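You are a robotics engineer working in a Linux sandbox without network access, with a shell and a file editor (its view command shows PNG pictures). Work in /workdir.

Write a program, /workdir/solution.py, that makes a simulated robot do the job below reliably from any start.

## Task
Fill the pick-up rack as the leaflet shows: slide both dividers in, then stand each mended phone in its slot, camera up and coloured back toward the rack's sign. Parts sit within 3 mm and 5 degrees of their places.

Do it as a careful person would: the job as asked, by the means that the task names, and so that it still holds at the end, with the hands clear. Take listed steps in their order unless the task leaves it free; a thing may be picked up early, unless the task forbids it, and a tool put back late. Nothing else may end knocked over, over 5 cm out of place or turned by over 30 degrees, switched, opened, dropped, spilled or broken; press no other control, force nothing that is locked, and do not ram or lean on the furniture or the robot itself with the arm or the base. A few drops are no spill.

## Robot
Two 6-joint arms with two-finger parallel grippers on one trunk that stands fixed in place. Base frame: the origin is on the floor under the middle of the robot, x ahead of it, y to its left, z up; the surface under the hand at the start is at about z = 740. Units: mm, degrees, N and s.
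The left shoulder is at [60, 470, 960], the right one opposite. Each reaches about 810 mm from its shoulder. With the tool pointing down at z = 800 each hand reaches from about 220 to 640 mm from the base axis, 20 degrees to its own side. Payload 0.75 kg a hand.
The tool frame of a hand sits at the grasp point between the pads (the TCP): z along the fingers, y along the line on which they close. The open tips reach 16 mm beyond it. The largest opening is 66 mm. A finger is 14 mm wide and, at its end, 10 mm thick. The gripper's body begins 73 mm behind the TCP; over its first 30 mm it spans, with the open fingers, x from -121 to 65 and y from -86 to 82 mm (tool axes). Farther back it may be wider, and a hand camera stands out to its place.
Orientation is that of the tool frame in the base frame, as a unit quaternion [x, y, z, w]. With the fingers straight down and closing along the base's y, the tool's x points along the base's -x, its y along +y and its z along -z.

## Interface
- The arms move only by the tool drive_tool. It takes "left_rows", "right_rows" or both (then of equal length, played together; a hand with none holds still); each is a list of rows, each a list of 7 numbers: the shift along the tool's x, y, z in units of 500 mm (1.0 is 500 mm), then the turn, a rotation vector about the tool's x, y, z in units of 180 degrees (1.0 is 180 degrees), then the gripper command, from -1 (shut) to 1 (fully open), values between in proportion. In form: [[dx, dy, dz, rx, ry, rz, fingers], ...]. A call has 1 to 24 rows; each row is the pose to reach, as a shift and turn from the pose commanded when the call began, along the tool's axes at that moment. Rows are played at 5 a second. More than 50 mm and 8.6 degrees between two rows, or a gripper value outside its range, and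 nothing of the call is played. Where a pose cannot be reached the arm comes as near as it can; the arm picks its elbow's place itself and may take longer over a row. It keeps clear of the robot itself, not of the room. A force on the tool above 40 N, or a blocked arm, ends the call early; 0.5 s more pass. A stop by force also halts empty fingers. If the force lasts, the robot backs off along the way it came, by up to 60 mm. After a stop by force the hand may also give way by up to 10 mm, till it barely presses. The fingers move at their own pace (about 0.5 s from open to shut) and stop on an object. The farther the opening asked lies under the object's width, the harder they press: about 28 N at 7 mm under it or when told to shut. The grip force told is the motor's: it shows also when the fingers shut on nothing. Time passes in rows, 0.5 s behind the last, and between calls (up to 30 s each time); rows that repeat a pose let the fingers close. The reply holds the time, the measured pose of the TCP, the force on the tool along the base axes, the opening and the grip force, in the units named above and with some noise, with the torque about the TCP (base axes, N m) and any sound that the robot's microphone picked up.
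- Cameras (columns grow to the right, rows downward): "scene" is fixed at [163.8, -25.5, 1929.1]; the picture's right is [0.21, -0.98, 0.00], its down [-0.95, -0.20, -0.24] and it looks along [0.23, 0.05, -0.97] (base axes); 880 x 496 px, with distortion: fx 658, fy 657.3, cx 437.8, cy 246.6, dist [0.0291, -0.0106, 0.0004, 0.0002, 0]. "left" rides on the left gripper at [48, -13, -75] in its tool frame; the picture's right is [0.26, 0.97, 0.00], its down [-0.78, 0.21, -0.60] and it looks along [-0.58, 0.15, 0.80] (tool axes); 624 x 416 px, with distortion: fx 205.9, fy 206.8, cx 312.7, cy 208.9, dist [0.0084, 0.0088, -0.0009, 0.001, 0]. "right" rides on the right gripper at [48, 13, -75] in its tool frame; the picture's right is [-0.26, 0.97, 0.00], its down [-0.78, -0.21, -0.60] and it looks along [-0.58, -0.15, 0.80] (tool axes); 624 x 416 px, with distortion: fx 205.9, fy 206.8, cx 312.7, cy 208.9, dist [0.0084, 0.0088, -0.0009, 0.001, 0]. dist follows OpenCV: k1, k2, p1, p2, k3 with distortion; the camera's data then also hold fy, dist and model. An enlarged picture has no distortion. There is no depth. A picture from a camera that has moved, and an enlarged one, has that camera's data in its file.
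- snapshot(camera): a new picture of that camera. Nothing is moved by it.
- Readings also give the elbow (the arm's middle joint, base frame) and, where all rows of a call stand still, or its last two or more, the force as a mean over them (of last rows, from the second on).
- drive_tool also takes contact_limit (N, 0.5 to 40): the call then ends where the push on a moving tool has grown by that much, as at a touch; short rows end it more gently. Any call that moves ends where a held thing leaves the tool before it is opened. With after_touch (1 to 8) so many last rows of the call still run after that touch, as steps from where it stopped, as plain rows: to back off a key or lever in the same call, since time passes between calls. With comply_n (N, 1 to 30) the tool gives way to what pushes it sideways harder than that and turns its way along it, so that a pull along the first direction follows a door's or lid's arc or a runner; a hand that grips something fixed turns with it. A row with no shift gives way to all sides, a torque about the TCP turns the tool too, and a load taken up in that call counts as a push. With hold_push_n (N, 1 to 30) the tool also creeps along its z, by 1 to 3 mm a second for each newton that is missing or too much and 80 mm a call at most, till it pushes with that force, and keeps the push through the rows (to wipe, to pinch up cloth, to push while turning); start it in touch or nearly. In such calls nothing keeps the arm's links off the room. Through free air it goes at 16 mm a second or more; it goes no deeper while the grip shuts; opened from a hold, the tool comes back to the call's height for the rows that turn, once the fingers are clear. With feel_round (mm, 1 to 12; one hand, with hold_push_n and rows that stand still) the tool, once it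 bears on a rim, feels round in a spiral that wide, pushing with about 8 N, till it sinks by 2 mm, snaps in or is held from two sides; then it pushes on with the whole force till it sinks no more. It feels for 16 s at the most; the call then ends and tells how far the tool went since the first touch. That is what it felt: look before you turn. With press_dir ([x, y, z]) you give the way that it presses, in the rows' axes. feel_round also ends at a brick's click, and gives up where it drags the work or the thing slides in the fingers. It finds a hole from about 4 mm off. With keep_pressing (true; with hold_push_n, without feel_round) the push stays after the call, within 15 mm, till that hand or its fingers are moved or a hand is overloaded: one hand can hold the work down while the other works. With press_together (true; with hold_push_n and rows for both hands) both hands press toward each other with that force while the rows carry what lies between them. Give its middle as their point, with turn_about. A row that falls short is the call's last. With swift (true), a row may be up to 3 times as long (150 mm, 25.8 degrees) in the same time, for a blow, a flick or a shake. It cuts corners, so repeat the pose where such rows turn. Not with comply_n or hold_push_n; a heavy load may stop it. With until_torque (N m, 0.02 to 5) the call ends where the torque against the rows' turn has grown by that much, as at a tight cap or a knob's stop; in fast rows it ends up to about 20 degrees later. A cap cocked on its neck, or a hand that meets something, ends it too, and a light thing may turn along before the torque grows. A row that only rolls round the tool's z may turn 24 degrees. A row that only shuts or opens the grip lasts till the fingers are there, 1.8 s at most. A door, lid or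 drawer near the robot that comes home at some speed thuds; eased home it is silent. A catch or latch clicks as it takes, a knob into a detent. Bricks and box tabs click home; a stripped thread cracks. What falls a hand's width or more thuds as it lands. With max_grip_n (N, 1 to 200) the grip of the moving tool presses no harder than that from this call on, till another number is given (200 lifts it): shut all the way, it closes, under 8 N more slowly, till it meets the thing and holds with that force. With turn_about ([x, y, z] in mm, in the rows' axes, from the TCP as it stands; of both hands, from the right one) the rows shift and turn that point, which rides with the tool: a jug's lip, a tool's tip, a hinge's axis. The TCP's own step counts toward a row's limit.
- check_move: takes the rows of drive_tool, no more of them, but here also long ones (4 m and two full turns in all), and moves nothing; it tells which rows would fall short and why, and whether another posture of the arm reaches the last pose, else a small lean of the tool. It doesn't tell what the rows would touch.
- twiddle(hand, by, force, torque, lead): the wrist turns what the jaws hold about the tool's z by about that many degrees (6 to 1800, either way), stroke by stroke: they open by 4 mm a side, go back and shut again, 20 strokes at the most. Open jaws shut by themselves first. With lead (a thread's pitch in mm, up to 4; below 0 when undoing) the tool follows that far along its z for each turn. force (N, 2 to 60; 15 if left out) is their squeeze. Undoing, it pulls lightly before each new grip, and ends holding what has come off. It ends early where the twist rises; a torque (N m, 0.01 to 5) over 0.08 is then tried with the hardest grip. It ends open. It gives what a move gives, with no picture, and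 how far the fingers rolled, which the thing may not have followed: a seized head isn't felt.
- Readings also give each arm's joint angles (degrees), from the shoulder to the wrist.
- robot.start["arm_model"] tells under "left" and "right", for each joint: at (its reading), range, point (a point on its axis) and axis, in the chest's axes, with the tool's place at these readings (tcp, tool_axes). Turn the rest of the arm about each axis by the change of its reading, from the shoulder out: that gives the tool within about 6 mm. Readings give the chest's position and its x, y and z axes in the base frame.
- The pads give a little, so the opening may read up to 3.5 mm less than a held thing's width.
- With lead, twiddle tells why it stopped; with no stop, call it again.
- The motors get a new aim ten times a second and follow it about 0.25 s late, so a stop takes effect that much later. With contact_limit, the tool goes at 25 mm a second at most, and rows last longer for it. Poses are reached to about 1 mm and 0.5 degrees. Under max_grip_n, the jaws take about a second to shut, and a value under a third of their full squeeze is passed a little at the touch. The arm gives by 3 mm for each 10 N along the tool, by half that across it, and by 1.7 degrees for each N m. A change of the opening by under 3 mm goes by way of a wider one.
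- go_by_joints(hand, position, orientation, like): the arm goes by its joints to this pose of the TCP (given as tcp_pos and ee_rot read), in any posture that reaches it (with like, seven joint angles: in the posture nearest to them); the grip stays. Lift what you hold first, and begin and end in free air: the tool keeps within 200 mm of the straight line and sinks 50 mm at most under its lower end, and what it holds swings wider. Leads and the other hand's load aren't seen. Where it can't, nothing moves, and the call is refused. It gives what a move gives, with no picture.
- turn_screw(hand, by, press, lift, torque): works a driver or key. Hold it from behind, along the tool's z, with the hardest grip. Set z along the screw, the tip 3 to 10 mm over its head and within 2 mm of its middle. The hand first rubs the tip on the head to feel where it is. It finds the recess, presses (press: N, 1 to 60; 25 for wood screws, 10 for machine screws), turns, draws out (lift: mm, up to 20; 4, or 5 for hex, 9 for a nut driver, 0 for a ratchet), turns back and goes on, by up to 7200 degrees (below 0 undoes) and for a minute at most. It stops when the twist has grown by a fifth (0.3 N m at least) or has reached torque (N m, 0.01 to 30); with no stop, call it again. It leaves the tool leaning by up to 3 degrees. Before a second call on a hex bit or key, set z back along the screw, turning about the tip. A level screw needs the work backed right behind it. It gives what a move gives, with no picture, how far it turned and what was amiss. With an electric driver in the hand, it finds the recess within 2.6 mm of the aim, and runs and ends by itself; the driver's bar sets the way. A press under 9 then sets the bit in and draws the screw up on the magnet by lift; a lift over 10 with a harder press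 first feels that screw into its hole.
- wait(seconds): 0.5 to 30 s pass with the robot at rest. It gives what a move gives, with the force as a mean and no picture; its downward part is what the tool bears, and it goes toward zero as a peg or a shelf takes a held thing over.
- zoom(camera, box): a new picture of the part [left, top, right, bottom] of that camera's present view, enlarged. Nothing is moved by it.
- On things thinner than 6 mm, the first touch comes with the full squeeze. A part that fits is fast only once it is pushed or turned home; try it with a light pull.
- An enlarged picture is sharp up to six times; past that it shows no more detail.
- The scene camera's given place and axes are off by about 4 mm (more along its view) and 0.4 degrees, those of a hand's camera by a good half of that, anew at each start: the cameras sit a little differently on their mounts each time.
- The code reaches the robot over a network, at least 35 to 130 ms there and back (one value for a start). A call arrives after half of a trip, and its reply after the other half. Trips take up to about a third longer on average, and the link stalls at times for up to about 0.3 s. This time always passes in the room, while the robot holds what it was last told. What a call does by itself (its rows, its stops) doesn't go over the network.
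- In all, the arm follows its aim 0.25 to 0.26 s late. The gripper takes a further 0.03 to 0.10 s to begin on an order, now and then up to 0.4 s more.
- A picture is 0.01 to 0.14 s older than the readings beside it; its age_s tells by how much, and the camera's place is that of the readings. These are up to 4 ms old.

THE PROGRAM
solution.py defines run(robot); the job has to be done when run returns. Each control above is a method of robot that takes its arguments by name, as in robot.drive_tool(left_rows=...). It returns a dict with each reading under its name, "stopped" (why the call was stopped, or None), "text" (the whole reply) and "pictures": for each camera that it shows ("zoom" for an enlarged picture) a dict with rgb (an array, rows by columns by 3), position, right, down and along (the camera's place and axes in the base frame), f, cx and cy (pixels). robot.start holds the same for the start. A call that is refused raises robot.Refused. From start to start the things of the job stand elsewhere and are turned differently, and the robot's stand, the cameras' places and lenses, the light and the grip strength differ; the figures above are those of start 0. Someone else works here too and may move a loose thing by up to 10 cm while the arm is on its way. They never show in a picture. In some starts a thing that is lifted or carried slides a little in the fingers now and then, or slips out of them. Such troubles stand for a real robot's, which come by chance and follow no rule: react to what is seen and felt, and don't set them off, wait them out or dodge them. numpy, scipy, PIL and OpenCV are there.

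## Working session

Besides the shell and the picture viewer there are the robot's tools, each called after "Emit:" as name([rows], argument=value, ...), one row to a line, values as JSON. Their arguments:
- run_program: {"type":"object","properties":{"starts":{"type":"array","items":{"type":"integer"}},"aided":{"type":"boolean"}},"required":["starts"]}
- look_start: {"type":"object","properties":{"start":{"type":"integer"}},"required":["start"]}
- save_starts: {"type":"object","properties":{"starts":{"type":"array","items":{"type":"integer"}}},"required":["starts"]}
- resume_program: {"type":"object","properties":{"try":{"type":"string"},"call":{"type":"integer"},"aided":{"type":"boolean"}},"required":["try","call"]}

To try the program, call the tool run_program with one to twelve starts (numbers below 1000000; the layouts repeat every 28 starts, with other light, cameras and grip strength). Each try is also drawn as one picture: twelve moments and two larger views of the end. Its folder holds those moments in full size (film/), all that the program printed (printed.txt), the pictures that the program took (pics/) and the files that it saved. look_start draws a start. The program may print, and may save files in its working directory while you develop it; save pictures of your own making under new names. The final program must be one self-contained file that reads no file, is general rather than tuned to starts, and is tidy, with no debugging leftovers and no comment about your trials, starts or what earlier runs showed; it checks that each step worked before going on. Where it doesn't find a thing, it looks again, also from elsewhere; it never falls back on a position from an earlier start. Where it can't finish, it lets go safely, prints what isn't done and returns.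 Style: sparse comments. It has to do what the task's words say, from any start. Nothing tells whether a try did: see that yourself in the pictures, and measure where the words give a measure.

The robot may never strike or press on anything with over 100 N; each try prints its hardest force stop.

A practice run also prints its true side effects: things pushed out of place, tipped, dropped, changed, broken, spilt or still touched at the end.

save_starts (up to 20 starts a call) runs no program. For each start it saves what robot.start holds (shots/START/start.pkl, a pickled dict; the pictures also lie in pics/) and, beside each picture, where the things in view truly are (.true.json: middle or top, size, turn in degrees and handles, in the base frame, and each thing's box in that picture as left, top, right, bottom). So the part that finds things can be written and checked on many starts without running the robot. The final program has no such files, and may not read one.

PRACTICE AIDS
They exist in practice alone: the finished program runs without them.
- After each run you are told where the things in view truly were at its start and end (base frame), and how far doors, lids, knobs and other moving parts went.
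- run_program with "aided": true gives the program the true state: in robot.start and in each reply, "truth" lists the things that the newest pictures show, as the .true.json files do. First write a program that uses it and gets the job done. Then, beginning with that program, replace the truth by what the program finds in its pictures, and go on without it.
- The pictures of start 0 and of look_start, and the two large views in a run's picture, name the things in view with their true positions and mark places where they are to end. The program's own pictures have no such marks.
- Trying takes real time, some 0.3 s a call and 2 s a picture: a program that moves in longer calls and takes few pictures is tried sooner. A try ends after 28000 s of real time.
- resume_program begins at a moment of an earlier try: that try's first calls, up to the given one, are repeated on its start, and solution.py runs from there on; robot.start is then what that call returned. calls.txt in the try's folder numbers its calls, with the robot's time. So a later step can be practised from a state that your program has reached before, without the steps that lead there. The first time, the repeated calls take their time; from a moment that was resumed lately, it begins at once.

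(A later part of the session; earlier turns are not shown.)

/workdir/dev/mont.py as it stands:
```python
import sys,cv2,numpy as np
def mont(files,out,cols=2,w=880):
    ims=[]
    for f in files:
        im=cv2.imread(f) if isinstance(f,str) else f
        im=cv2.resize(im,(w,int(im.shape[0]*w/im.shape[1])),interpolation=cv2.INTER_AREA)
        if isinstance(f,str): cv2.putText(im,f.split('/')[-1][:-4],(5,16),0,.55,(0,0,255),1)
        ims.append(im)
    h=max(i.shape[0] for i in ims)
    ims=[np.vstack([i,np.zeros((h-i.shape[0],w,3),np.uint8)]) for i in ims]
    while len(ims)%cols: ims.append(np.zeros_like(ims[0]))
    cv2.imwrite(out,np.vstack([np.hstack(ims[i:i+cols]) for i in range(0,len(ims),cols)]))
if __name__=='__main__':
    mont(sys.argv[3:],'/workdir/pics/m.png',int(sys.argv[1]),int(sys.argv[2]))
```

```bash
cd /workdir/dev; p(){ sed -n "$2" ../runs/021_start$1/dbg.txt | sed -e 's/  */ /g' -e 's/\[ /[/g' -e 's/\. / /g' | cut -c1-150; echo; }; p 37 '940,969p'; p 33 '1120,1166p' | grep -v ' f[0-9]* c[0-9]* right rack'; p 28 '150,169p'
```

```text
 f452 c672 scene green phone q 0.80 n 46 col 0.8 d [0.2 -0 5 4.4 -0.3 0 ] err [3.6 -1.4 -1.3] yaw -0.4 (tilt 89/90)
 CHECK green phone [0.3 -0.5 0 ] 0.5 mm 0.2 deg TRUE [-1 -0.5 -0.5] tilt 90
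 f453 c672 scene pink phone q 0.75 n 40 col 1.8 d [0.1 -0 -1.3 -0.1 -0.1 -0 ] err [3.5 -0 -1.4] yaw 0.8 (tilt 90/90)
 f454 c672 scene pink phone q 0.31 n 36 col 6.0 d [-0.1 -0 -2.1 -1.3 -0 0 ] err [1.3 -2.3 -1.4] yaw 0.9 (tilt 86/90)
 f455 c672 scene pink phone q 0.76 n 39 col 1.8 d [-0.2 0 4.5 3.1 -0.1 0 ] err [2 -1.2 -1.2] yaw 0.8 (tilt 88/90)
 CHECK pink phone [-0.2 1.3 -0 ] 1.3 mm 0.1 deg TRUE [-0.7 0.8 -0.5] tilt 90
 f456 c672 scene black phone q 0.75 n 38 col 1.8 d [-0 -0 -0.9 -0 0.1 -0 ] err [2.8 1.1 -1.3] yaw -0.0 (tilt 90/90)
 f457 c672 scene black phone q 0.37 n 37 col 3.3 d [-1.1 -0 -1.5 -1.2 0.1 0 ] err [-0.3 -0.7 -1.4] yaw 0.0 (tilt 86/90)
 f458 c672 scene black phone q 0.72 n 37 col 1.6 d [-0.1 0 4.7 3.2 0 0 ] err [1.7 -0.2 -1.1] yaw -0.1 (tilt 88/90)
 CHECK black phone [-0.5 0.9 -0 ] 1.1 mm 0.1 deg TRUE [0.2 -0.2 -0.5] tilt 90
 f459 c672 scene yellow phone q 0.58 n 43 col 1.7 d [0.7 0 1.1 0.1 0.1 -0 ] err [3.5 0.2 -1.3] yaw -0.1 (tilt 90/90)
 f460 c672 scene yellow phone q 0.21 n 43 col 4.9 d [-0.1 -0 -0.5 -0.3 0.1 0 ] err [1.4 -1.1 -1.5] yaw -0.1 (tilt 85/90)
 f461 c672 scene yellow phone q 0.68 n 40 col 1.2 d [0.4 0 -3 -2.2 0.1 -0 ] err [8.6 6.4 -1.8] yaw -0.0 (tilt 83/90)
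 CHECK yellow phone [0.9 6.9 -0.5] 7.0 mm 7.2 deg TRUE [0.6 -1.9 -0.5] tilt 90
 f462 c672 scene purple phone q 0.87 n 41 col 1.7 d [0.1 0 0.6 0 0 0 ] err [3.9 -0.5 -1.3] yaw -0.1 (tilt 90/90)
 f463 c672 scene purple phone q 0.86 n 40 col 2.8 d [-0.8 -0 -4.7 -3.5 0.1 -0 ] err [4.2 1.1 -1.1] yaw 0.0 (tilt 89/90)
 f464 c672 scene purple phone q 0.24 n 39 col 6.8 d [1.2 0 1.6 1.1 -0.1 -0 ] err [6.6 1 -1.3] yaw -0.2 (tilt 86/90)
 CHECK purple phone [1.4 -0.6 0 ] 1.5 mm 0.0 deg TRUE [0.2 -1.3 -0.5] tilt 90
 > straighten 672 t 985.3 yellow phone
 go c672-673 right at [383.8 -415 911.5] q [12 5 114 -3 68 59.] off [-1.3 -0.2 -0.7 -0.2 -0.2 0.6] w 17.9
 line c674 right off [0 0.6 -0.9 -0.2 -0.1 -0.2] F [2.2 -0.4 6.8] w 17.7
 f465 c675 right yellow phone q 0.55 n 54 col 0.8 d [-2.8 -1.4 -2.6 -0.8 0.1 -0.2] err [8.1 10 -3.6] yaw 0.0 (tilt 82/90)
 f466 c675 right yellow phone q 0.64 n 54 col 0.8 d [-4.1 -15.2 -1.6 -0.6 0.2 0.8] err [5.3 8.8 -17.1] yaw 0.3 (tilt 82/90)
 line c676 right off [-2.8 2.7 -9.8 -0.8 -0.7 0.1] F [11.1 3.6 28.6] w 18.1
 line c677 right off [-2.8 3.8 -10.6 -1.3 -0.9 0.1] F [11.4 6.6 34 ] w 17.8
 line c678 right off [-2.7 -0.3 2.2 0.2 0 0.1] F [-11.3 -1.4 11.1] w 17.8
 STOPPED 679 stopped in row 1 (right hand): the force on the tool passed its limit at 40 N (the readings are from after the stop); the commanded pose 
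Trying again: the right hand has met something.
 > recover 680 t 1002.3
 MOVED c681 pink mended phone [391.0, -396.0, 829.0] -42.0 -> [394.0, -392.0, 829.0] -41.0 tilt 86

 line c643 right off [-0.7 1.7 -0.5 -0.3 -0.1 0.3] F [2.2 -0.7 5.5] w 21.9
 f552 c644 right purple phone q 0.88 n 59 col 0.3 d [0.9 -1 -1.4 0.6 -1.2 -0.2] err [-0.1 0 0.7] yaw -0.2 (tilt 90/90)
 line c645 right off [-0.5 1.5 0.6 0 -0.2 -0.2] F [3.5 0.7 6.3] w 21.9
 line c646 right off [-0.3 -0.1 1.6 0.2 -0 -0 ] F [1.7 0.3 7 ] w 21.9
 line c647 right off [-1.4 0.3 -0 0.1 -0.1 0.1] F [3.5 1 6.8] w 21.9
 grip c648 right 0 w 7.8 27.3
 HOLD right flat final tip [1.5 38 -0 ] dir [0 -10 0.] q [6 22 98 -1 60 66.]
 line c649 right off [1.1 -1.6 2.6 0.5 0.3 -0.2] F [1.2 0.8 -11.2] w 7.8 foot [-3.8 -0.7 2 ]
 > seat 649 t 904.8 purple phone
 line c650 right off [1.4 -0.6 2.3 0.1 -0 -0.3] F [19.6 4.4 -3.5] w 7.7 foot [-1.3 -0.8 2.7]
 line c651 right off [0.8 -0.1 0.7 -0.2 0.4 0.3] F [-1.4 0.7 -11 ] w 8.0 foot [-1.5 0.4 4.4]
 line c652 right off [1.1 -0.8 3 -0.1 0.5 0.2] F [0.4 -0.8 -10.3] w 8.5 foot [-2.1 -0.6 13.1]
 line c653 right off [0.5 2.8 -7.9 -1 -0.4 0.3] F [6.9 0.6 19.9] w 7.8 foot [0.2 4.8 12.8]
 line c654 right off [0.4 3.1 -7.9 -1.1 -0.4 0.3] F [3.4 1.8 18.6] w 7.8 foot [0.5 5.3 12.8]
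 line c655 right off [0.1 1.8 2.5 -0.1 0.1 -0.3] F [-13.2 0.3 6.5] w 7.8 foot [-0.3 2 13.5]
 line c656 right off [0.2 4.1 -7.5 -0.9 -0.3 -0 ] F [7.8 3 21.8] w 7.9 foot [0.3 6 12.5]
 line c657 right off [0 4.5 -8.2 -1.1 -0.3 0.1] F [8.6 4.1 21.1] w 7.9 foot [0.7 6.8 13.2]
 line c658 right off [-0.5 5.5 -15 -1.8 -0.7 0.1] F [7.1 2.4 29 ] w 8.3 foot [1.9 9.2 12.5]
 line c659 right off [-0.9 2.4 -8.2 -1.2 -0.5 -0.1] F [-3.4 1.5 13.7] w 7.9 foot [1.9 4.7 13.1]
 line c660 right off [-0.8 2.1 -8.1 -1.1 -0.4 -0.1] F [-3.3 0.8 13.8] w 7.8 foot [1.6 4.2 13.1]
 line c661 right off [-0.3 0.9 3.1 -0.2 0 -0.2] F [-13.6 -0.2 3 ] w 7.8 foot [0.2 1.4 12.9]
 line c662 right off [-1.2 3 -7.5 -0.8 -0.3 0.1] F [8.7 2.2 20 ] w 7.8 foot [1.8 4.6 12.5]
 line c663 right off [-1.1 2.7 -7 -0.8 -0.3 0.1] F [10.1 3.5 19.4] w 7.8 foot [1.7 4.4 12 ]
 line c664 right off [0 0.4 1.9 0 0.1 0.2] F [-0.1 0.8 -10.8] w 7.8 foot [-0.3 0.4 14.1]
 line c665 right off [-1.2 2.2 -7.3 -0.8 -0.4 -0.2] F [4.8 3.8 17 ] w 7.8 foot [1.9 3.7 12.3]
 line c666 right off [-1.2 2.2 -7.3 -0.8 -0.4 -0.1] F [-0.4 -0.3 16.3] w 7.8 foot [1.9 3.7 12.3]
 line c667 right off [-2.3 5 -15 -1.9 -0.8 0.4] F [4.3 1.2 26.5] w 8.0 foot [4 8.9 12.5]
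 line c668 right off [-1.7 1.5 -7.4 -0.9 -0.5 -0.1] F [-7.6 0.1 11.4] w 7.8 foot [2.6 3.4 12.4]
 line c669 right off [-1.7 1.5 -7.4 -0.9 -0.5 -0.1] F [-9.4 -1.2 11.1] w 7.8 foot [2.6 3.4 12.4]
 line c670 right off [-1.5 1 3.7 -0 -0 -0.1] F [-13.7 -1.8 3.4] w 7.8 foot [1.4 1.1 12.3]
 line c671 right off [-1.4 2.6 -7 -0.8 -0.4 0 ] F [11.3 0.5 18.3] w 7.8 foot [2.1 4.2 12 ]
 line c672 right off [-1.8 2.7 -7.3 -0.9 -0.5 0.1] F [12.6 0.2 18.6] w 7.8 foot [2.9 4.5 12.3]
 line c673 right off [2.4 -0.8 2.3 0.3 0 -0.1] F [2.1 0.9 -11.7] w 7.8 foot [-2.6 -1.3 13.7]
 line c674 right off [2.2 1.8 -7.2 -0.8 -0.2 -0.1] F [3.5 1.5 15.1] w 7.8 foot [-1.8 3.5 12.2]
 line c675 right off [2.1 2.7 -6.9 -1 -0.2 -0.2] F [-10 0.5 11 ] w 7.8 foot [-1.7 4.6 11.9]
 line c676 right off [1.5 4.4 -14 -1.5 -0.4 -0.2] F [5.2 3 26.8] w 7.9 foot [-0.8 7.5 11.5]
 line c677 right off [0.6 2.9 -6.4 -1 -0.1 -0.1] F [-14.3 0.8 7.7] w 7.8 foot [-0.4 5 11.4]
 line c678 right off [0.4 2.7 -6.8 -0.9 -0.1 0 ] F [-0.4 1.3 13 ] w 7.8 foot [-0.1 4.5 11.8]
 line c679 right off [0.6 0.2 1.4 0.2 0.1 0.2] F [-1.1 1 -9.4] w 7.8 foot [-0.9 -0.2 14.6]
 line c680 right off [-1.3 1.5 -6.8 -0.7 -0.3 -0 ] F [4.2 1.5 17.3] w 7.8 foot [1.8 2.9 11.8]
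 line c681 right off [-1.4 1.8 -6.8 -0.7 -0.4 -0 ] F [4.8 0.9 18.1] w 7.8 foot [2.3 3.3 11.8]
 line c682 right off [0.4 -0 2.8 0.1 -0 -0.1] F [-0.6 0.1 -10.1] w 7.8 foot [-0.3 -0.1 13.2]
 line c683 right off [-0.4 2.9 -6.1 -0.9 -0.3 0.3] F [4.7 2.4 16.9] w 7.8 foot [1.1 4.8 11.1]
 line c684 right off [-0.6 3.3 -6.1 -1 -0.4 0.2] F [-0.5 1.2 16.4] w 7.8 foot [1.3 5.2 11.1]
 line c685 right off [-0.4 4.6 -13.2 -1.3 -0.6 -0 ] F [2.8 2 25.8] w 8.0 foot [1.5 7.3 10.6]
Trying again: the purple phone does not go home.
 > recover 685 t 933.5

 go c132-133 left at [497.1 250.2 947.4] q [-13 24 85 -40 71 -66.] off [1.7 2.1 0.9 0 0.1 -0.1] w 66.1
 f126 c135 left right divider q 0.10 n 166 col 0.4 d [3.6 -2.6 -7.7 0.2 0.3 -2.6] err [-91 344.5 -7.7] yaw 77.4 (tilt 0/2)
 f127 c135 left right divider q 0.10 n 121 col 0.5 d [-3.8 -0.9 -6.3 0.1 -0.3 -1.6] err [-91 348.3 -6.3] yaw -101.6 (tilt 0/2)
 f128 c136 left right divider q 0.08 n 111 col 1.7 d [2.5 -3.8 -2.4 0.4 -1.3 3 ] err [-106.4 410.2 -2.4] yaw 75.0 (tilt 1/2)
 f129 c136 left right divider q 0.05 n 62 col 0.5 d [-2.1 2.6 -5.9 -0.1 -0.5 -0.1] err [-105.1 411.6 -5.9] yaw -108.1 (tilt 1/2)
 f130 c137 left right divider q 0.05 n 120 col 0.4 d [-2.7 3 -0.2 -0.2 0.9 -1.6] err [-91.3 303 -0.3] yaw 64.4 (tilt 1/2)
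 f131 c137 left right divider q 0.04 n 183 col 0.6 d [-2.5 0.4 -6.3 -0.5 -0.7 5.4] err [-87.1 298.1 -6.3] yaw -108.6 (tilt 1/2)
 f132 c138 left right divider q 0.16 n 198 col 0.5 d [6 0.5 -4.1 0.6 -5.2 2.3] err [-74 373 -4.3] yaw 128.3 (tilt 5/2)
 f133 c138 left right divider q 0.14 n 168 col 0.5 d [-2.4 -0.1 -0.2 -0.5 5.6 -1.5] err [-76.5 369.8 -0.4] yaw -55.5 (tilt 6/2)
 go c138-139 left at [458.8 511.8 957.5] q [21 13 98 -33 76 -54.] off [-1.5 1.7 0.7 -0.1 0 -0.1] w 66.1
 f134 c141 left right divider q 0.07 n 70 col 0.5 d [0.8 -0.2 -0.8 -0 -0 -0.2] err [-106.7 571.8 -0.8] yaw 79.8 (tilt 0/2)
 f135 c141 left right divider q 0.23 n 58 col 0.5 d [0.9 -2.2 -6.5 0.2 -3.5 -2.3] err [-105.4 574.4 -6.6] yaw -102.3 (tilt 3/2)
 f136 c142 left right divider q 0.16 n 128 col 0.5 d [-2.7 -3.3 -3.7 -0.1 3.9 -3 ] err [-101.4 496.3 -3.8] yaw 77.0 (tilt 4/2)
 f137 c142 left right divider q 0.11 n 135 col 0.5 d [3.4 -0.8 -5.1 0.2 -3.7 -2.8] err [-102.6 500.4 -5.2] yaw -102.8 (tilt 4/2)
 f138 c143 left right divider q 0.00 n 0 col 4.8 d [-0 0 0 -0 -0 0.] err [-107.5 657 0 ] yaw -121.0 (tilt 0/2)
 f139 c143 left right divider q 0.00 n 0 col 4.8 d [-0 -0 0 0 0 0.] err [-107.5 657 0 ] yaw 59.0 (tilt 0/2)
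 f140 c144 left right divider q 0.00 n 0 col 4.8 d [-0 -0 -0 -0 -0 -0.] err [-92.5 627 0 ] yaw 113.0 (tilt 0/2)
 f141 c144 left right divider q 0.00 n 0 col 4.8 d [0 0 -0 -0 0 -0.] err [-92.5 627 0 ] yaw -67.0 (tilt 0/2)
Trying again: the right divider is not to be seen.
 > recover 144 t 162.4
```

```bash
cd /workdir/dev; p(){ sed -n "$2" ../runs/021_start$1/dbg.txt | sed -e 's/  */ /g' -e 's/\[ /[/g' -e 's/\. / /g' | cut -c1-150; echo; }; p 33 '1166,1200p' | grep -v ' scene '; p 33 '1085,1119p' | grep -E 'CHECK purple|>|MOVED'; cd ../runs/021_start33; python3 ../../dev/mont.py 3 560 f552_* $(ls f55[3-9]_* | head -1) $(ls f5[5-7][0-9]_* | sed -n '12p')
```

```text
 > recover 685 t 933.5
 line c686 right off [0.5 -1.5 5.6 0.4 0.1 0.1] F [0.7 -1.1 -10.8] w 7.8 foot [0.5 5.7 75.6]
 go c686-687 right at [313.5 3.6 972 ] q [62 35 55 0 85 66.] off [-0.2 -0.2 1.3 0.1 0.3 0.5] w 7.8
 > insert 689 t 941.2 purple phone
 go c689-690 right at [485.6 -428.9 946.9] q [6 16 91 -1 73 65.] off [-0.3 0.1 0.6 0.1 -0.1 -0.2] w 7.8
 f556 c691 right purple phone q 0.81 n 42 col 0.4 d [0.3 -1.6 -2.6 -0.5 0.2 -0.4] err [0.8 2.3 16.4] yaw 0.3 (tilt 90/90)
 f557 c691 right purple phone q 0.85 n 45 col 0.1 d [1.9 -12.9 -1.2 -0 0.1 -0.8] err [0.6 0.2 5.1] yaw 0.1 (tilt 90/90)
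 f558 c692 right rack q 0.59 n 178 d [-2.5 0.1 3.5 -0.1 0.1 0.1] err [-2.1 0.6 4 ] yaw -0.1 (tilt 0/0)
 f559 c692 right rack q 0.63 n 164 d [-1.9 1.2 2.2 -0.1 0.1 -0.5] err [-0.8 0.7 2.7] yaw -0.6 (tilt 0/0)
 line c693 right off [0.2 -0.2 4.3 0.3 0.2 0.3] F [19.9 1.4 -0.3] w 7.8 foot [-0.7 -0.7 60 ]
 line c694 right off [1 -0.2 1.1 -0.1 0.1 0 ] F [4.6 0.1 -8.9] w 7.8 foot [-1.1 0.1 63.2]
 line c695 right off [1 -0.2 1.9 -0.1 0.1 -0.3] F [2 0.1 4.5] w 7.8 foot [-1.2 0 46.4]
 line c696 right off [1 0.7 0.8 -0.1 -0 -0.3] F [3 -0.7 5.6] w 7.8 foot [-1 0.9 39.5]
 line c697 right off [0.7 0.2 0.6 0.1 -0.1 0.1] F [2.3 0.5 6.1] w 7.8 foot [-0.4 0 5.4]
 > seat 697 t 955.3 purple phone
 f560 c698 right purple phone q 0.85 n 46 col 0.2 d [-0.1 -0.1 0.2 -0.2 0.1 -0.1] err [0.4 1.3 4.2] yaw -0.1 (tilt 90/90)
 f561 c698 right purple phone q 0.85 n 47 col 0.2 d [-0 -0.5 -0 0.1 0.1 0 ] err [0.6 1.4 3.7] yaw -0.0 (tilt 90/90)
 f562 c699 right rack q 0.55 n 169 d [1.5 -0.8 2.1 -0.4 0 0.1] err [-1.6 -0.9 2.6] yaw 0.0 (tilt 0/0)
 f563 c699 right rack q 0.57 n 152 d [0.9 -0.5 2.3 -0.4 0.2 -0.2] err [-1.6 -0.4 2.8] yaw -0.2 (tilt 0/0)
 line c700 right off [0.3 -0.5 0.8 0 0.2 0.2] F [-14.7 -1.1 -0.4] w 7.8 foot [-0.7 -0.5 4.2]
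 line c701 right off [-2.5 1 -4 -0.5 -0.1 -0 ] F [7.1 1.6 13.8] w 8.2 foot [2.8 2 1.5]
 f564 c702 right purple phone q 0.87 n 44 col 0.3 d [-1 -0.1 0.1 -0.1 0.1 -0.8] err [0.7 0.9 4.3] yaw 0.1 (tilt 90/90)
 f565 c702 right purple phone q 0.87 n 45 col 0.3 d [-0.9 -0.6 0.3 -0.2 0.2 -1 ] err [0.6 0.7 3.8] yaw 0.1 (tilt 90/90)
 f566 c703 right rack q 0.56 n 151 d [-0.6 0 1.7 -0.1 0 -0.3] err [-1.8 -0.3 2.2] yaw -0.3 (tilt 0/0)
 f567 c703 right rack q 0.58 n 153 d [-0.7 -0.1 1.9 -0.2 0 -0.3] err [-2 -0.3 2.4] yaw -0.3 (tilt 0/0)
 line c704 right off [-0.2 0.4 1.9 0.3 -0.1 -0.1] F [15.8 1.4 -6.5] w 8.2 foot [0.4 -0.1 3.1]
 line c705 right off [-0.6 1.7 -4.5 -0.4 -0.3 -0 ] F [2.3 -0.3 11.4] w 8.2 foot [1.1 2.7 2.1]
 f568 c706 right purple phone q 0.87 n 45 col 0.2 d [-1.8 -0.1 0.3 -0.3 0.2 -1.7] err [0.3 1 4.3] yaw -0.2 (tilt 90/90)
 f569 c706 right purple phone q 0.87 n 45 col 0.2 d [-1.8 -0.3 0.4 -0.3 0.2 -1.8] err [0.3 0.9 4.1] yaw -0.2 (tilt 90/90)
 f570 c707 right rack q 0.60 n 143 d [-0.2 -0.4 1.8 -0.3 0 0.1] err [-2 -0.3 2.3] yaw -0.2 (tilt 0/0)
 f571 c707 right rack q 0.58 n 142 d [-0.1 -0.4 1.7 -0.3 0 0.1] err [-1.9 -0.3 2.2] yaw -0.2 (tilt 0/0)
 line c708 right off [-0.1 -0.3 2.9 0.2 0.2 0 ] F [16.8 2.1 -5 ] w 8.2 foot [-0.3 -0.7 2.1]
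 line c709 right off [-1.1 1.7 -4.3 -0.7 -0.4 -0.1] F [9.2 1.2 16 ] w 8.2 foot [1.7 3.2 1.9]

 CHECK purple phone [-1.8 2.3 0 ] 2.9 mm 0.3 deg TRUE [-0.3 -0.9 -0.5] tilt 90
 > straighten 641 t 889.8 purple phone
```

View /workdir/pics/m.png

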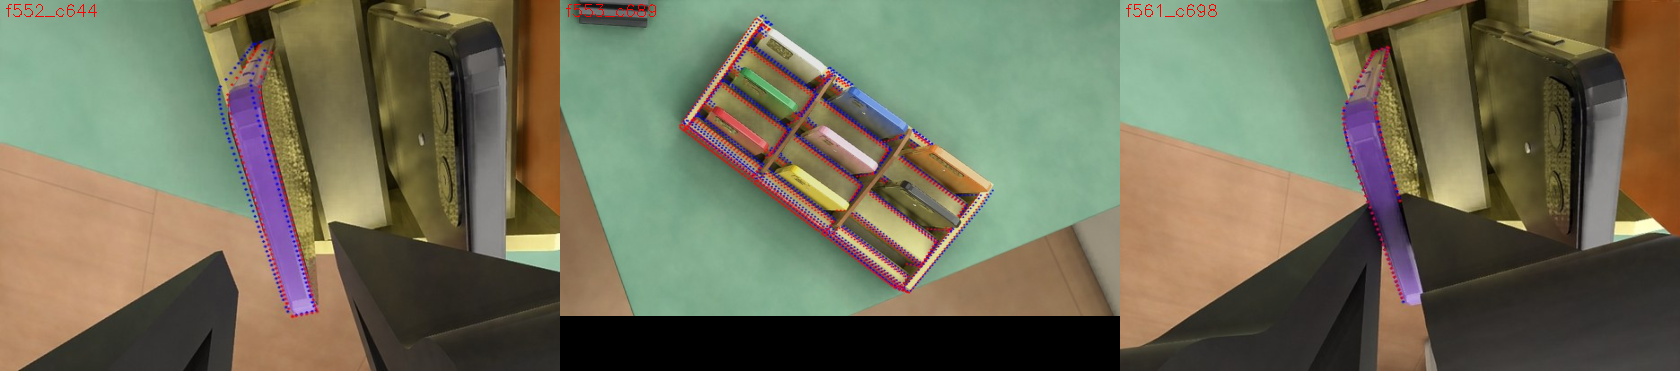

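```bash
cd /workdir/dev; p(){ sed -n "$2" ../runs/021_start$1/dbg.txt | sed -e 's/  */ /g' -e 's/\[ /[/g' -e 's/\. / /g' | cut -c1-150; echo; }; p 28 '1,200p' | grep -E 'divider|>' | grep -v -E 'q 0\.[012]' | head -32; grep -E '^ >|^[A-Z]|MOVED' ../runs/021_start39/dbg.txt | grep -v -E 'seat|review|hand_over|draw_rack' | awk '{ if ($1==">") printf "%s:%s:%s ", $2,$3,$6; else if ($1=="MOVED") printf "[mv %s %s] ",$2,$3; else printf "\n%s\n",$0}' | cut -c1-1500
```

```text
 f019 c24 scene left divider q 0.88 n 67 col 0.5 d [-2.6 -1.7 0.9 0 3.5 -0 ] err [19 3.5 0.8] yaw 180.0 (tilt 4/2)
 f020 c24 scene left divider q 0.90 n 124 col 0.5 d [0.4 -4.5 -1.8 0.3 -2 1 ] err [12.6 2.8 -1.8] yaw 1.0 (tilt 2/2)
 > calibrate 28 t 9.6 right rack 
 > calibrate 46 t 60.8 left white phone 
 f064 c79 scene left divider q 0.87 n 67 col 0.5 d [-3 -1.9 0.9 0 3.5 0.1] err [9.3 3.2 0.8] yaw -179.9 (tilt 3/2)
 f065 c79 scene left divider q 0.90 n 123 col 0.4 d [0.8 -4.2 -1.7 0.2 -2 1.1] err [3 2.4 -1.8] yaw 1.1 (tilt 2/2)
 f072 c83 scene right divider q 0.89 n 67 col 0.4 d [-1.3 0.9 -0.3 -0 2 0.9] err [9 4.8 -0.3] yaw -179.1 (tilt 2/2)
 f073 c83 scene right divider q 0.89 n 71 col 0.5 d [1.2 -0.4 -0.1 0 -1.9 1 ] err [9.5 4.9 -0.1] yaw 1.0 (tilt 2/2)
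 > draw_rack_near 83 t 90.2
 MOVED c91 pick-up rack [576.0, -218.0, 788.0] 83.0 -> [542.0, -218.0, 788.0] 66.0 tilt 0
 > recover 93 t 119.7
 f091 c110 scene left divider q 0.88 n 67 col 0.5 d [-3 -1.9 0.9 0 3.5 0.1] err [9.3 3.2 0.8] yaw -179.9 (tilt 3/2)
 f092 c110 scene left divider q 0.90 n 123 col 0.4 d [0.8 -4.2 -1.7 0.2 -2 1.1] err [3 2.4 -1.8] yaw 1.1 (tilt 2/2)
 > search 114 t 123.6 right divider
Trying again: the right divider is not to be seen.
 > recover 144 t 162.4
 f156 c161 scene left divider q 0.88 n 67 col 0.5 d [-3 -1.9 0.9 0 3.5 0.1] err [9.3 3.2 0.8] yaw -179.9 (tilt 3/2)
 f157 c161 scene left divider q 0.90 n 123 col 0.4 d [0.8 -4.2 -1.7 0.2 -2 1.1] err [3 2.4 -1.8] yaw 1.1 (tilt 2/2)
 f164 c165 scene right divider q 0.89 n 67 col 0.4 d [-1.3 0.9 -0.3 -0 2 0.9] err [9 4.8 -0.3] yaw -179.1 (tilt 2/2)
 f165 c165 scene right divider q 0.87 n 72 col 0.5 d [1.2 -0.2 -0 -0 -1.9 1 ] err [9.7 5 -0 ] yaw 1.0 (tilt 2/2)
 > pick 165 t 167.2 right divider
 f167 c167 right right divider q 0.36 n 157 col 0.3 d [2.9 6.3 3.1 0 -2.1 0.1] err [2.6 4.2 2.7] yaw -179.0 (tilt 0/2)
 f168 c167 right right divider q 0.85 n 158 col 0.3 d [-0.2 -5.4 -2.2 0.2 -0.1 0.8] err [3.5 3.6 -2.5] yaw 1.7 (tilt 2/2)
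 f169 c170 right right divider q 0.87 n 94 col 0.8 d [0 0.3 0.7 -0.1 -0.1 -0.7] err [3.8 3.7 -1.8] yaw 1.0 (tilt 2/2)
calibrate:23:right calibrate:41:left pick:74:right insert:86:right pick:105:left insert:118:left pick:136:orange insert:161:orange pick:185:blue insert:242:blue pick:260:white insert:284:white pick:303:black insert:361:black [mv c394 black] straighten:400:black pick:417:pink insert:442:pink straighten:464:pink pick:484:green 
Trying again: the green phone is not where it was.
recover:500: insert:537:green pick:571:purple insert:611:purple straighten:654:purple straighten:682:purple pick:697:yellow drag:701:yellow [mv c705 yellow] search:706:yellow pick:710:yellow 
Trying again: the fingers did not get the yellow phone.
recover:734: insert:765:yellow straighten:790:yellow straighten:808:yellow straighten:822:yellow pick:837:red insert:861:red straighten:890:red straighten:921:red straighten:940:red [mv c947 green] [mv c959 green] straighten:964:red straighten:986:yellow straighten:1002:red [mv c1009 green] [mv c1026 green] 
Trying again: the rack is not where it was.
recover:1034: straighten:1038:red [mv c1040 pick-up] [mv c1040 blue] [mv c1040 orange] [mv c1040 green] [mv c1040 pink] [mv c1040 black] [mv c1040 yellow] [mv c1040 purple] 
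Trying again: the red phone is not where it was.
recover:1041: [mv c1042 red] straighten:1047:red straighten:1062:red [mv c1071 green] [mv c1084 green] straighten:1091:red straighten:1109:yellow [mv c1116 yellow] straighten:1129:yellow straighten:1145:yellow straighten:1169:yellow straighten:1184:blue straighten:1232:white [mv c1239 white] straighten:1259:white straighten:1272:orange [mv c1287 orange] straighten:1295:orange straighten:1342:black straighten:1393:green [mv c1401 white] [mv c1419 white] 
The rack is filled.
```

```bash
cd /workdir/dev; cat > t86.py <<'E'
import re,sys,glob,json,numpy as np
np.set_printoptions(suppress=True,precision=1,linewidth=200)
for d in sorted(glob.glob(f'/workdir/runs/{sys.argv[1]}_start*')):
    E=[];cam=None;last={};n=0;bad=0
    for l in open(d+'/dbg.txt'):
        w=l.split()
        if len(w)>3 and w[0][0]=='f' and w[0][1:].isdigit(): cam=w[2]
        if l.startswith(' > straighten'):
            n+=1; bad+= w[5] in last and np.linalg.norm(last[w[5]][1][:2])<1.9
        if w and w[0]=='CHECK' and w[2]=='phone' and 'TRUE' in l:
            a,b=[np.array(x.split(),float) for x in re.findall(r'\[([^\]]*)\]',l)]
            last[w[1]]=(a,b); E.append((cam=='scene',*(a-b)[:2]))
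    E=np.array(E); S=E[E[:,0]==1,1:]; H=E[E[:,0]==0,1:]
    j=json.load(open(d+'/pics/000_scene.json'))
    print(d.split('/')[-1],'scene n',len(S),'med',np.median(S,0),'p90',np.percentile(abs(S),90,axis=0),'| hand n',len(H),np.round(np.mean(H,0),1) if len(H) else '',np.round(np.std(H,0),1) if len(H) else '','| straighten',n,'needless',bad,'| worst end %.1f'%max(np.linalg.norm(b[:2]) for a,b in last.values()))
E
python3 t86.py 021; sed -n '1180,2760p' ../runs/021_start39/dbg.txt | grep -E 'CHECK (red|yellow)|UNSEEN (red|yellow)|> straighten' | sed -e 's/  */ /g' -e 's/\[ /[/g' -e 's/ phone//' | cut -c1-75 | head -60 | paste - - 
```

```text
021_start28 scene n 67 med [0.2 1.2] p90 [2.1 2.2] | hand n 0   | straighten 3 needless 1 | worst end 3.0
021_start29 scene n 57 med [-0.2 -0.2] p90 [0.8 0.8] | hand n 0   | straighten 3 needless 0 | worst end 1.6
021_start30 scene n 49 med [0.1 0.6] p90 [0.6 1.4] | hand n 0   | straighten 2 needless 0 | worst end 2.0
021_start32 scene n 50 med [0.2 0.7] p90 [66.5 38.2] | hand n 1 [0.1 1.9] [0. 0.] | straighten 2 needless 0 | worst end 94.4
021_start33 scene n 99 med [0.  2.5] p90 [0.7 3. ] | hand n 1 [-0.2  1.2] [0. 0.] | straighten 8 needless 5 | worst end 2.3
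021_start34 scene n 67 med [0.3 0.3] p90 [1.  0.9] | hand n 0   | straighten 3 needless 0 | worst end 3.6
021_start36 scene n 66 med [0.1 0.4] p90 [1.5 0.9] | hand n 0   | straighten 5 needless 1 | worst end 3.0
021_start37 scene n 52 med [0.  0.5] p90 [1.1 1. ] | hand n 2 [-0.1  0.2] [0.5 0.2] | straighten 4 needless 0 | worst end 1.5
021_start38 scene n 41 med [-0.3 -1.2] p90 [1.2 5.6] | hand n 6 [ 49.6 -62.6] [111.  140.2] | straighten 20 needless 10 | worst end 479.5
021_start39 scene n 240 med [-0.8 -2.5] p90 [2.6 3.8] | hand n 4 [ 0.9 -0.4] [0.4 0.7] | straighten 28 needless 12 | worst end 3.5
021_start40 scene n 45 med [0.4 0.1] p90 [0.8 0.6] | hand n 0   | straighten 0 needless 0 | worst end 2.1
021_start41 scene n 51 med [ 0.2 -0.2] p90 [0.6 0.7] | hand n 0   | straighten 2 needless 1 | worst end 2.6
 CHECK yellow [-1.6 2.9 -0. ] 3.3 mm 0.2 deg TRUE [-5.2 0. -0.5] tilt 90	 > straighten 790 t 1156.8 yellow
 CHECK yellow [-1.1 4.3 -0. ] 4.4 mm 0.3 deg TRUE [-3.5 1.5 -0.5] tilt 90	 > straighten 808 t 1184.6 yellow
 CHECK yellow [-1.1 2.4 -0. ] 2.7 mm 0.2 deg TRUE [-0.8 -0.8 -0.5] tilt 90	 > straighten 822 t 1204.9 yellow
 CHECK yellow [-0.9 2.6 -0. ] 2.7 mm 0.2 deg TRUE [-0.8 -0.8 -0.5] tilt 90	 CHECK red [-0.4 -3. 0. ] 3.0 mm 0.2 deg TRUE [1. 0.8 -0.5] tilt 90
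 CHECK yellow [-0.6 2.5 -0. ] 2.6 mm 0.2 deg TRUE [-0.5 -1.8 -0.5] tilt 90	 > straighten 890 t 1299.6 red
 CHECK red [1.9 2. 0. ] 2.8 mm 0.2 deg TRUE [0.7 1.7 -0.5] tilt 90	 > straighten 921 t 1343.0 red
 CHECK red [-0.3 -2.8 0. ] 2.8 mm 0.1 deg TRUE [-1.2 1.2 -0.5] tilt 90	 CHECK yellow [-0.9 2.4 -0. ] 2.6 mm 0.2 deg TRUE [-1.7 -1.1 -0.5] tilt 90
 > straighten 940 t 1368.3 red	 CHECK red [2.9 -0.4 0. ] 2.9 mm 0.1 deg TRUE [0.7 1.7 -0.5] tilt 90
 CHECK yellow [2.4 3.5 -0. ] 4.2 mm 0.3 deg TRUE [-1.7 -1.1 -0.5] tilt 90	 > straighten 964 t 1394.1 red
 CHECK red [1.8 -2.3 0. ] 3.0 mm 0.2 deg TRUE [-0.9 0.2 -0.5] tilt 90	 CHECK yellow [3.2 2.8 -0. ] 4.2 mm 0.1 deg TRUE [-1.7 -1.1 -0.5] tilt 90
 > straighten 986 t 1425.7 yellow	 CHECK red [0.1 -3. 0. ] 3.0 mm 0.2 deg TRUE [-0.9 0.2 -0.5] tilt 90
 CHECK yellow [1.4 0.3 0.1] 1.5 mm 2.6 deg TRUE [-4.9 -0.9 -0.5] tilt 90	 > straighten 1002 t 1449.2 red
 UNSEEN red [2.5 -1.1 0.6] 2.8 mm 0.6 deg TRUE [-0.2 1.5 -0.5] tilt 90	 CHECK yellow [2.3 -5.5 -0.4] 6.0 mm 6.0 deg TRUE [-4.9 -0.9 -0.5] tilt 90
 CHECK red [-5.6 0.9 0. ] 5.6 mm 3.5 deg TRUE [-0.2 1.5 -0.5] tilt 90	 CHECK yellow [2.8 -5.5 -0.4] 6.2 mm 6.1 deg TRUE [-4.9 -0.9 -0.5] tilt 90
 > straighten 1038 t 1498.1 red	 > straighten 1047 t 1516.6 red
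 CHECK red [4.3 -1.8 0. ] 4.6 mm 0.1 deg TRUE [5.7 1.6 -0.5] tilt 90	 CHECK yellow [-4.6 -2. -0.1] 5.0 mm 3.6 deg TRUE [-4.4 -1.6 -0.5] tilt 90
 > straighten 1062 t 1539.1 red	 CHECK red [2.4 1.5 -0. ] 2.9 mm 0.2 deg TRUE [1.6 1.5 -0.5] tilt 90
 > straighten 1091 t 1580.3 red	 CHECK red [-1.3 -2. 0. ] 2.4 mm 0.1 deg TRUE [-0.4 1. -0.5] tilt 90
 CHECK yellow [-5.7 -2. -0.1] 6.1 mm 3.5 deg TRUE [-4.4 -1.6 -0.5] tilt 90	 > straighten 1109 t 1602.7 yellow
 CHECK red [-1.2 -2. 0. ] 2.3 mm 0.1 deg TRUE [-0.4 1. -0.5] tilt 90	 CHECK yellow [1.6 -3. 0. ] 3.4 mm 0.2 deg TRUE [2.4 0.3 -0.5] tilt 90
 > straighten 1129 t 1630.5 yellow	 CHECK red [-1.4 -2.1 0. ] 2.5 mm 0.1 deg TRUE [-0.4 1. -0.5] tilt 90
 CHECK yellow [1. 4.3 -0. ] 4.4 mm 0.2 deg TRUE [0.9 1.9 -0.5] tilt 90	 > straighten 1145 t 1653.5 yellow
 CHECK red [-1.5 -1.9 0. ] 2.4 mm 0.1 deg TRUE [-0.4 1. -0.5] tilt 90	 CHECK yellow [0.8 3. -0. ] 3.1 mm 0.2 deg TRUE [1.4 -0. -0.5] tilt 90
 > straighten 1169 t 1684.3 yellow	 CHECK red [-1.4 -1.9 0. ] 2.4 mm 0.1 deg TRUE [-0.4 1. -0.5] tilt 90
 CHECK yellow [1.2 1.6 -0. ] 2.0 mm 0.2 deg TRUE [0.7 -1.2 -0.5] tilt 90	 > straighten 1184 t 1705.4 blue
 > straighten 1232 t 1762.3 white	 > straighten 1259 t 1797.8 white
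 CHECK red [-1.3 -2. 0. ] 2.4 mm 0.1 deg TRUE [-0.6 2. -0.5] tilt 90	 CHECK yellow [0.5 2.1 -0. ] 2.1 mm 0.1 deg TRUE [0.7 -1.2 -0.5] tilt 90
 > straighten 1272 t 1815.3 orange	 CHECK red [-0.4 -2.2 0. ] 2.2 mm 0.2 deg TRUE [-0.4 1. -0.5] tilt 90
 CHECK yellow [0.5 1.5 -0. ] 1.6 mm 0.2 deg TRUE [0.7 -1.2 -0.5] tilt 90	 > straighten 1295 t 1841.1 orange
 CHECK red [0. -2.1 0. ] 2.1 mm 0.3 deg TRUE [-0.6 2. -0.5] tilt 90	 CHECK yellow [0.3 1.6 -0. ] 1.6 mm 0.2 deg TRUE [0.7 -1.2 -0.5] tilt 90
```

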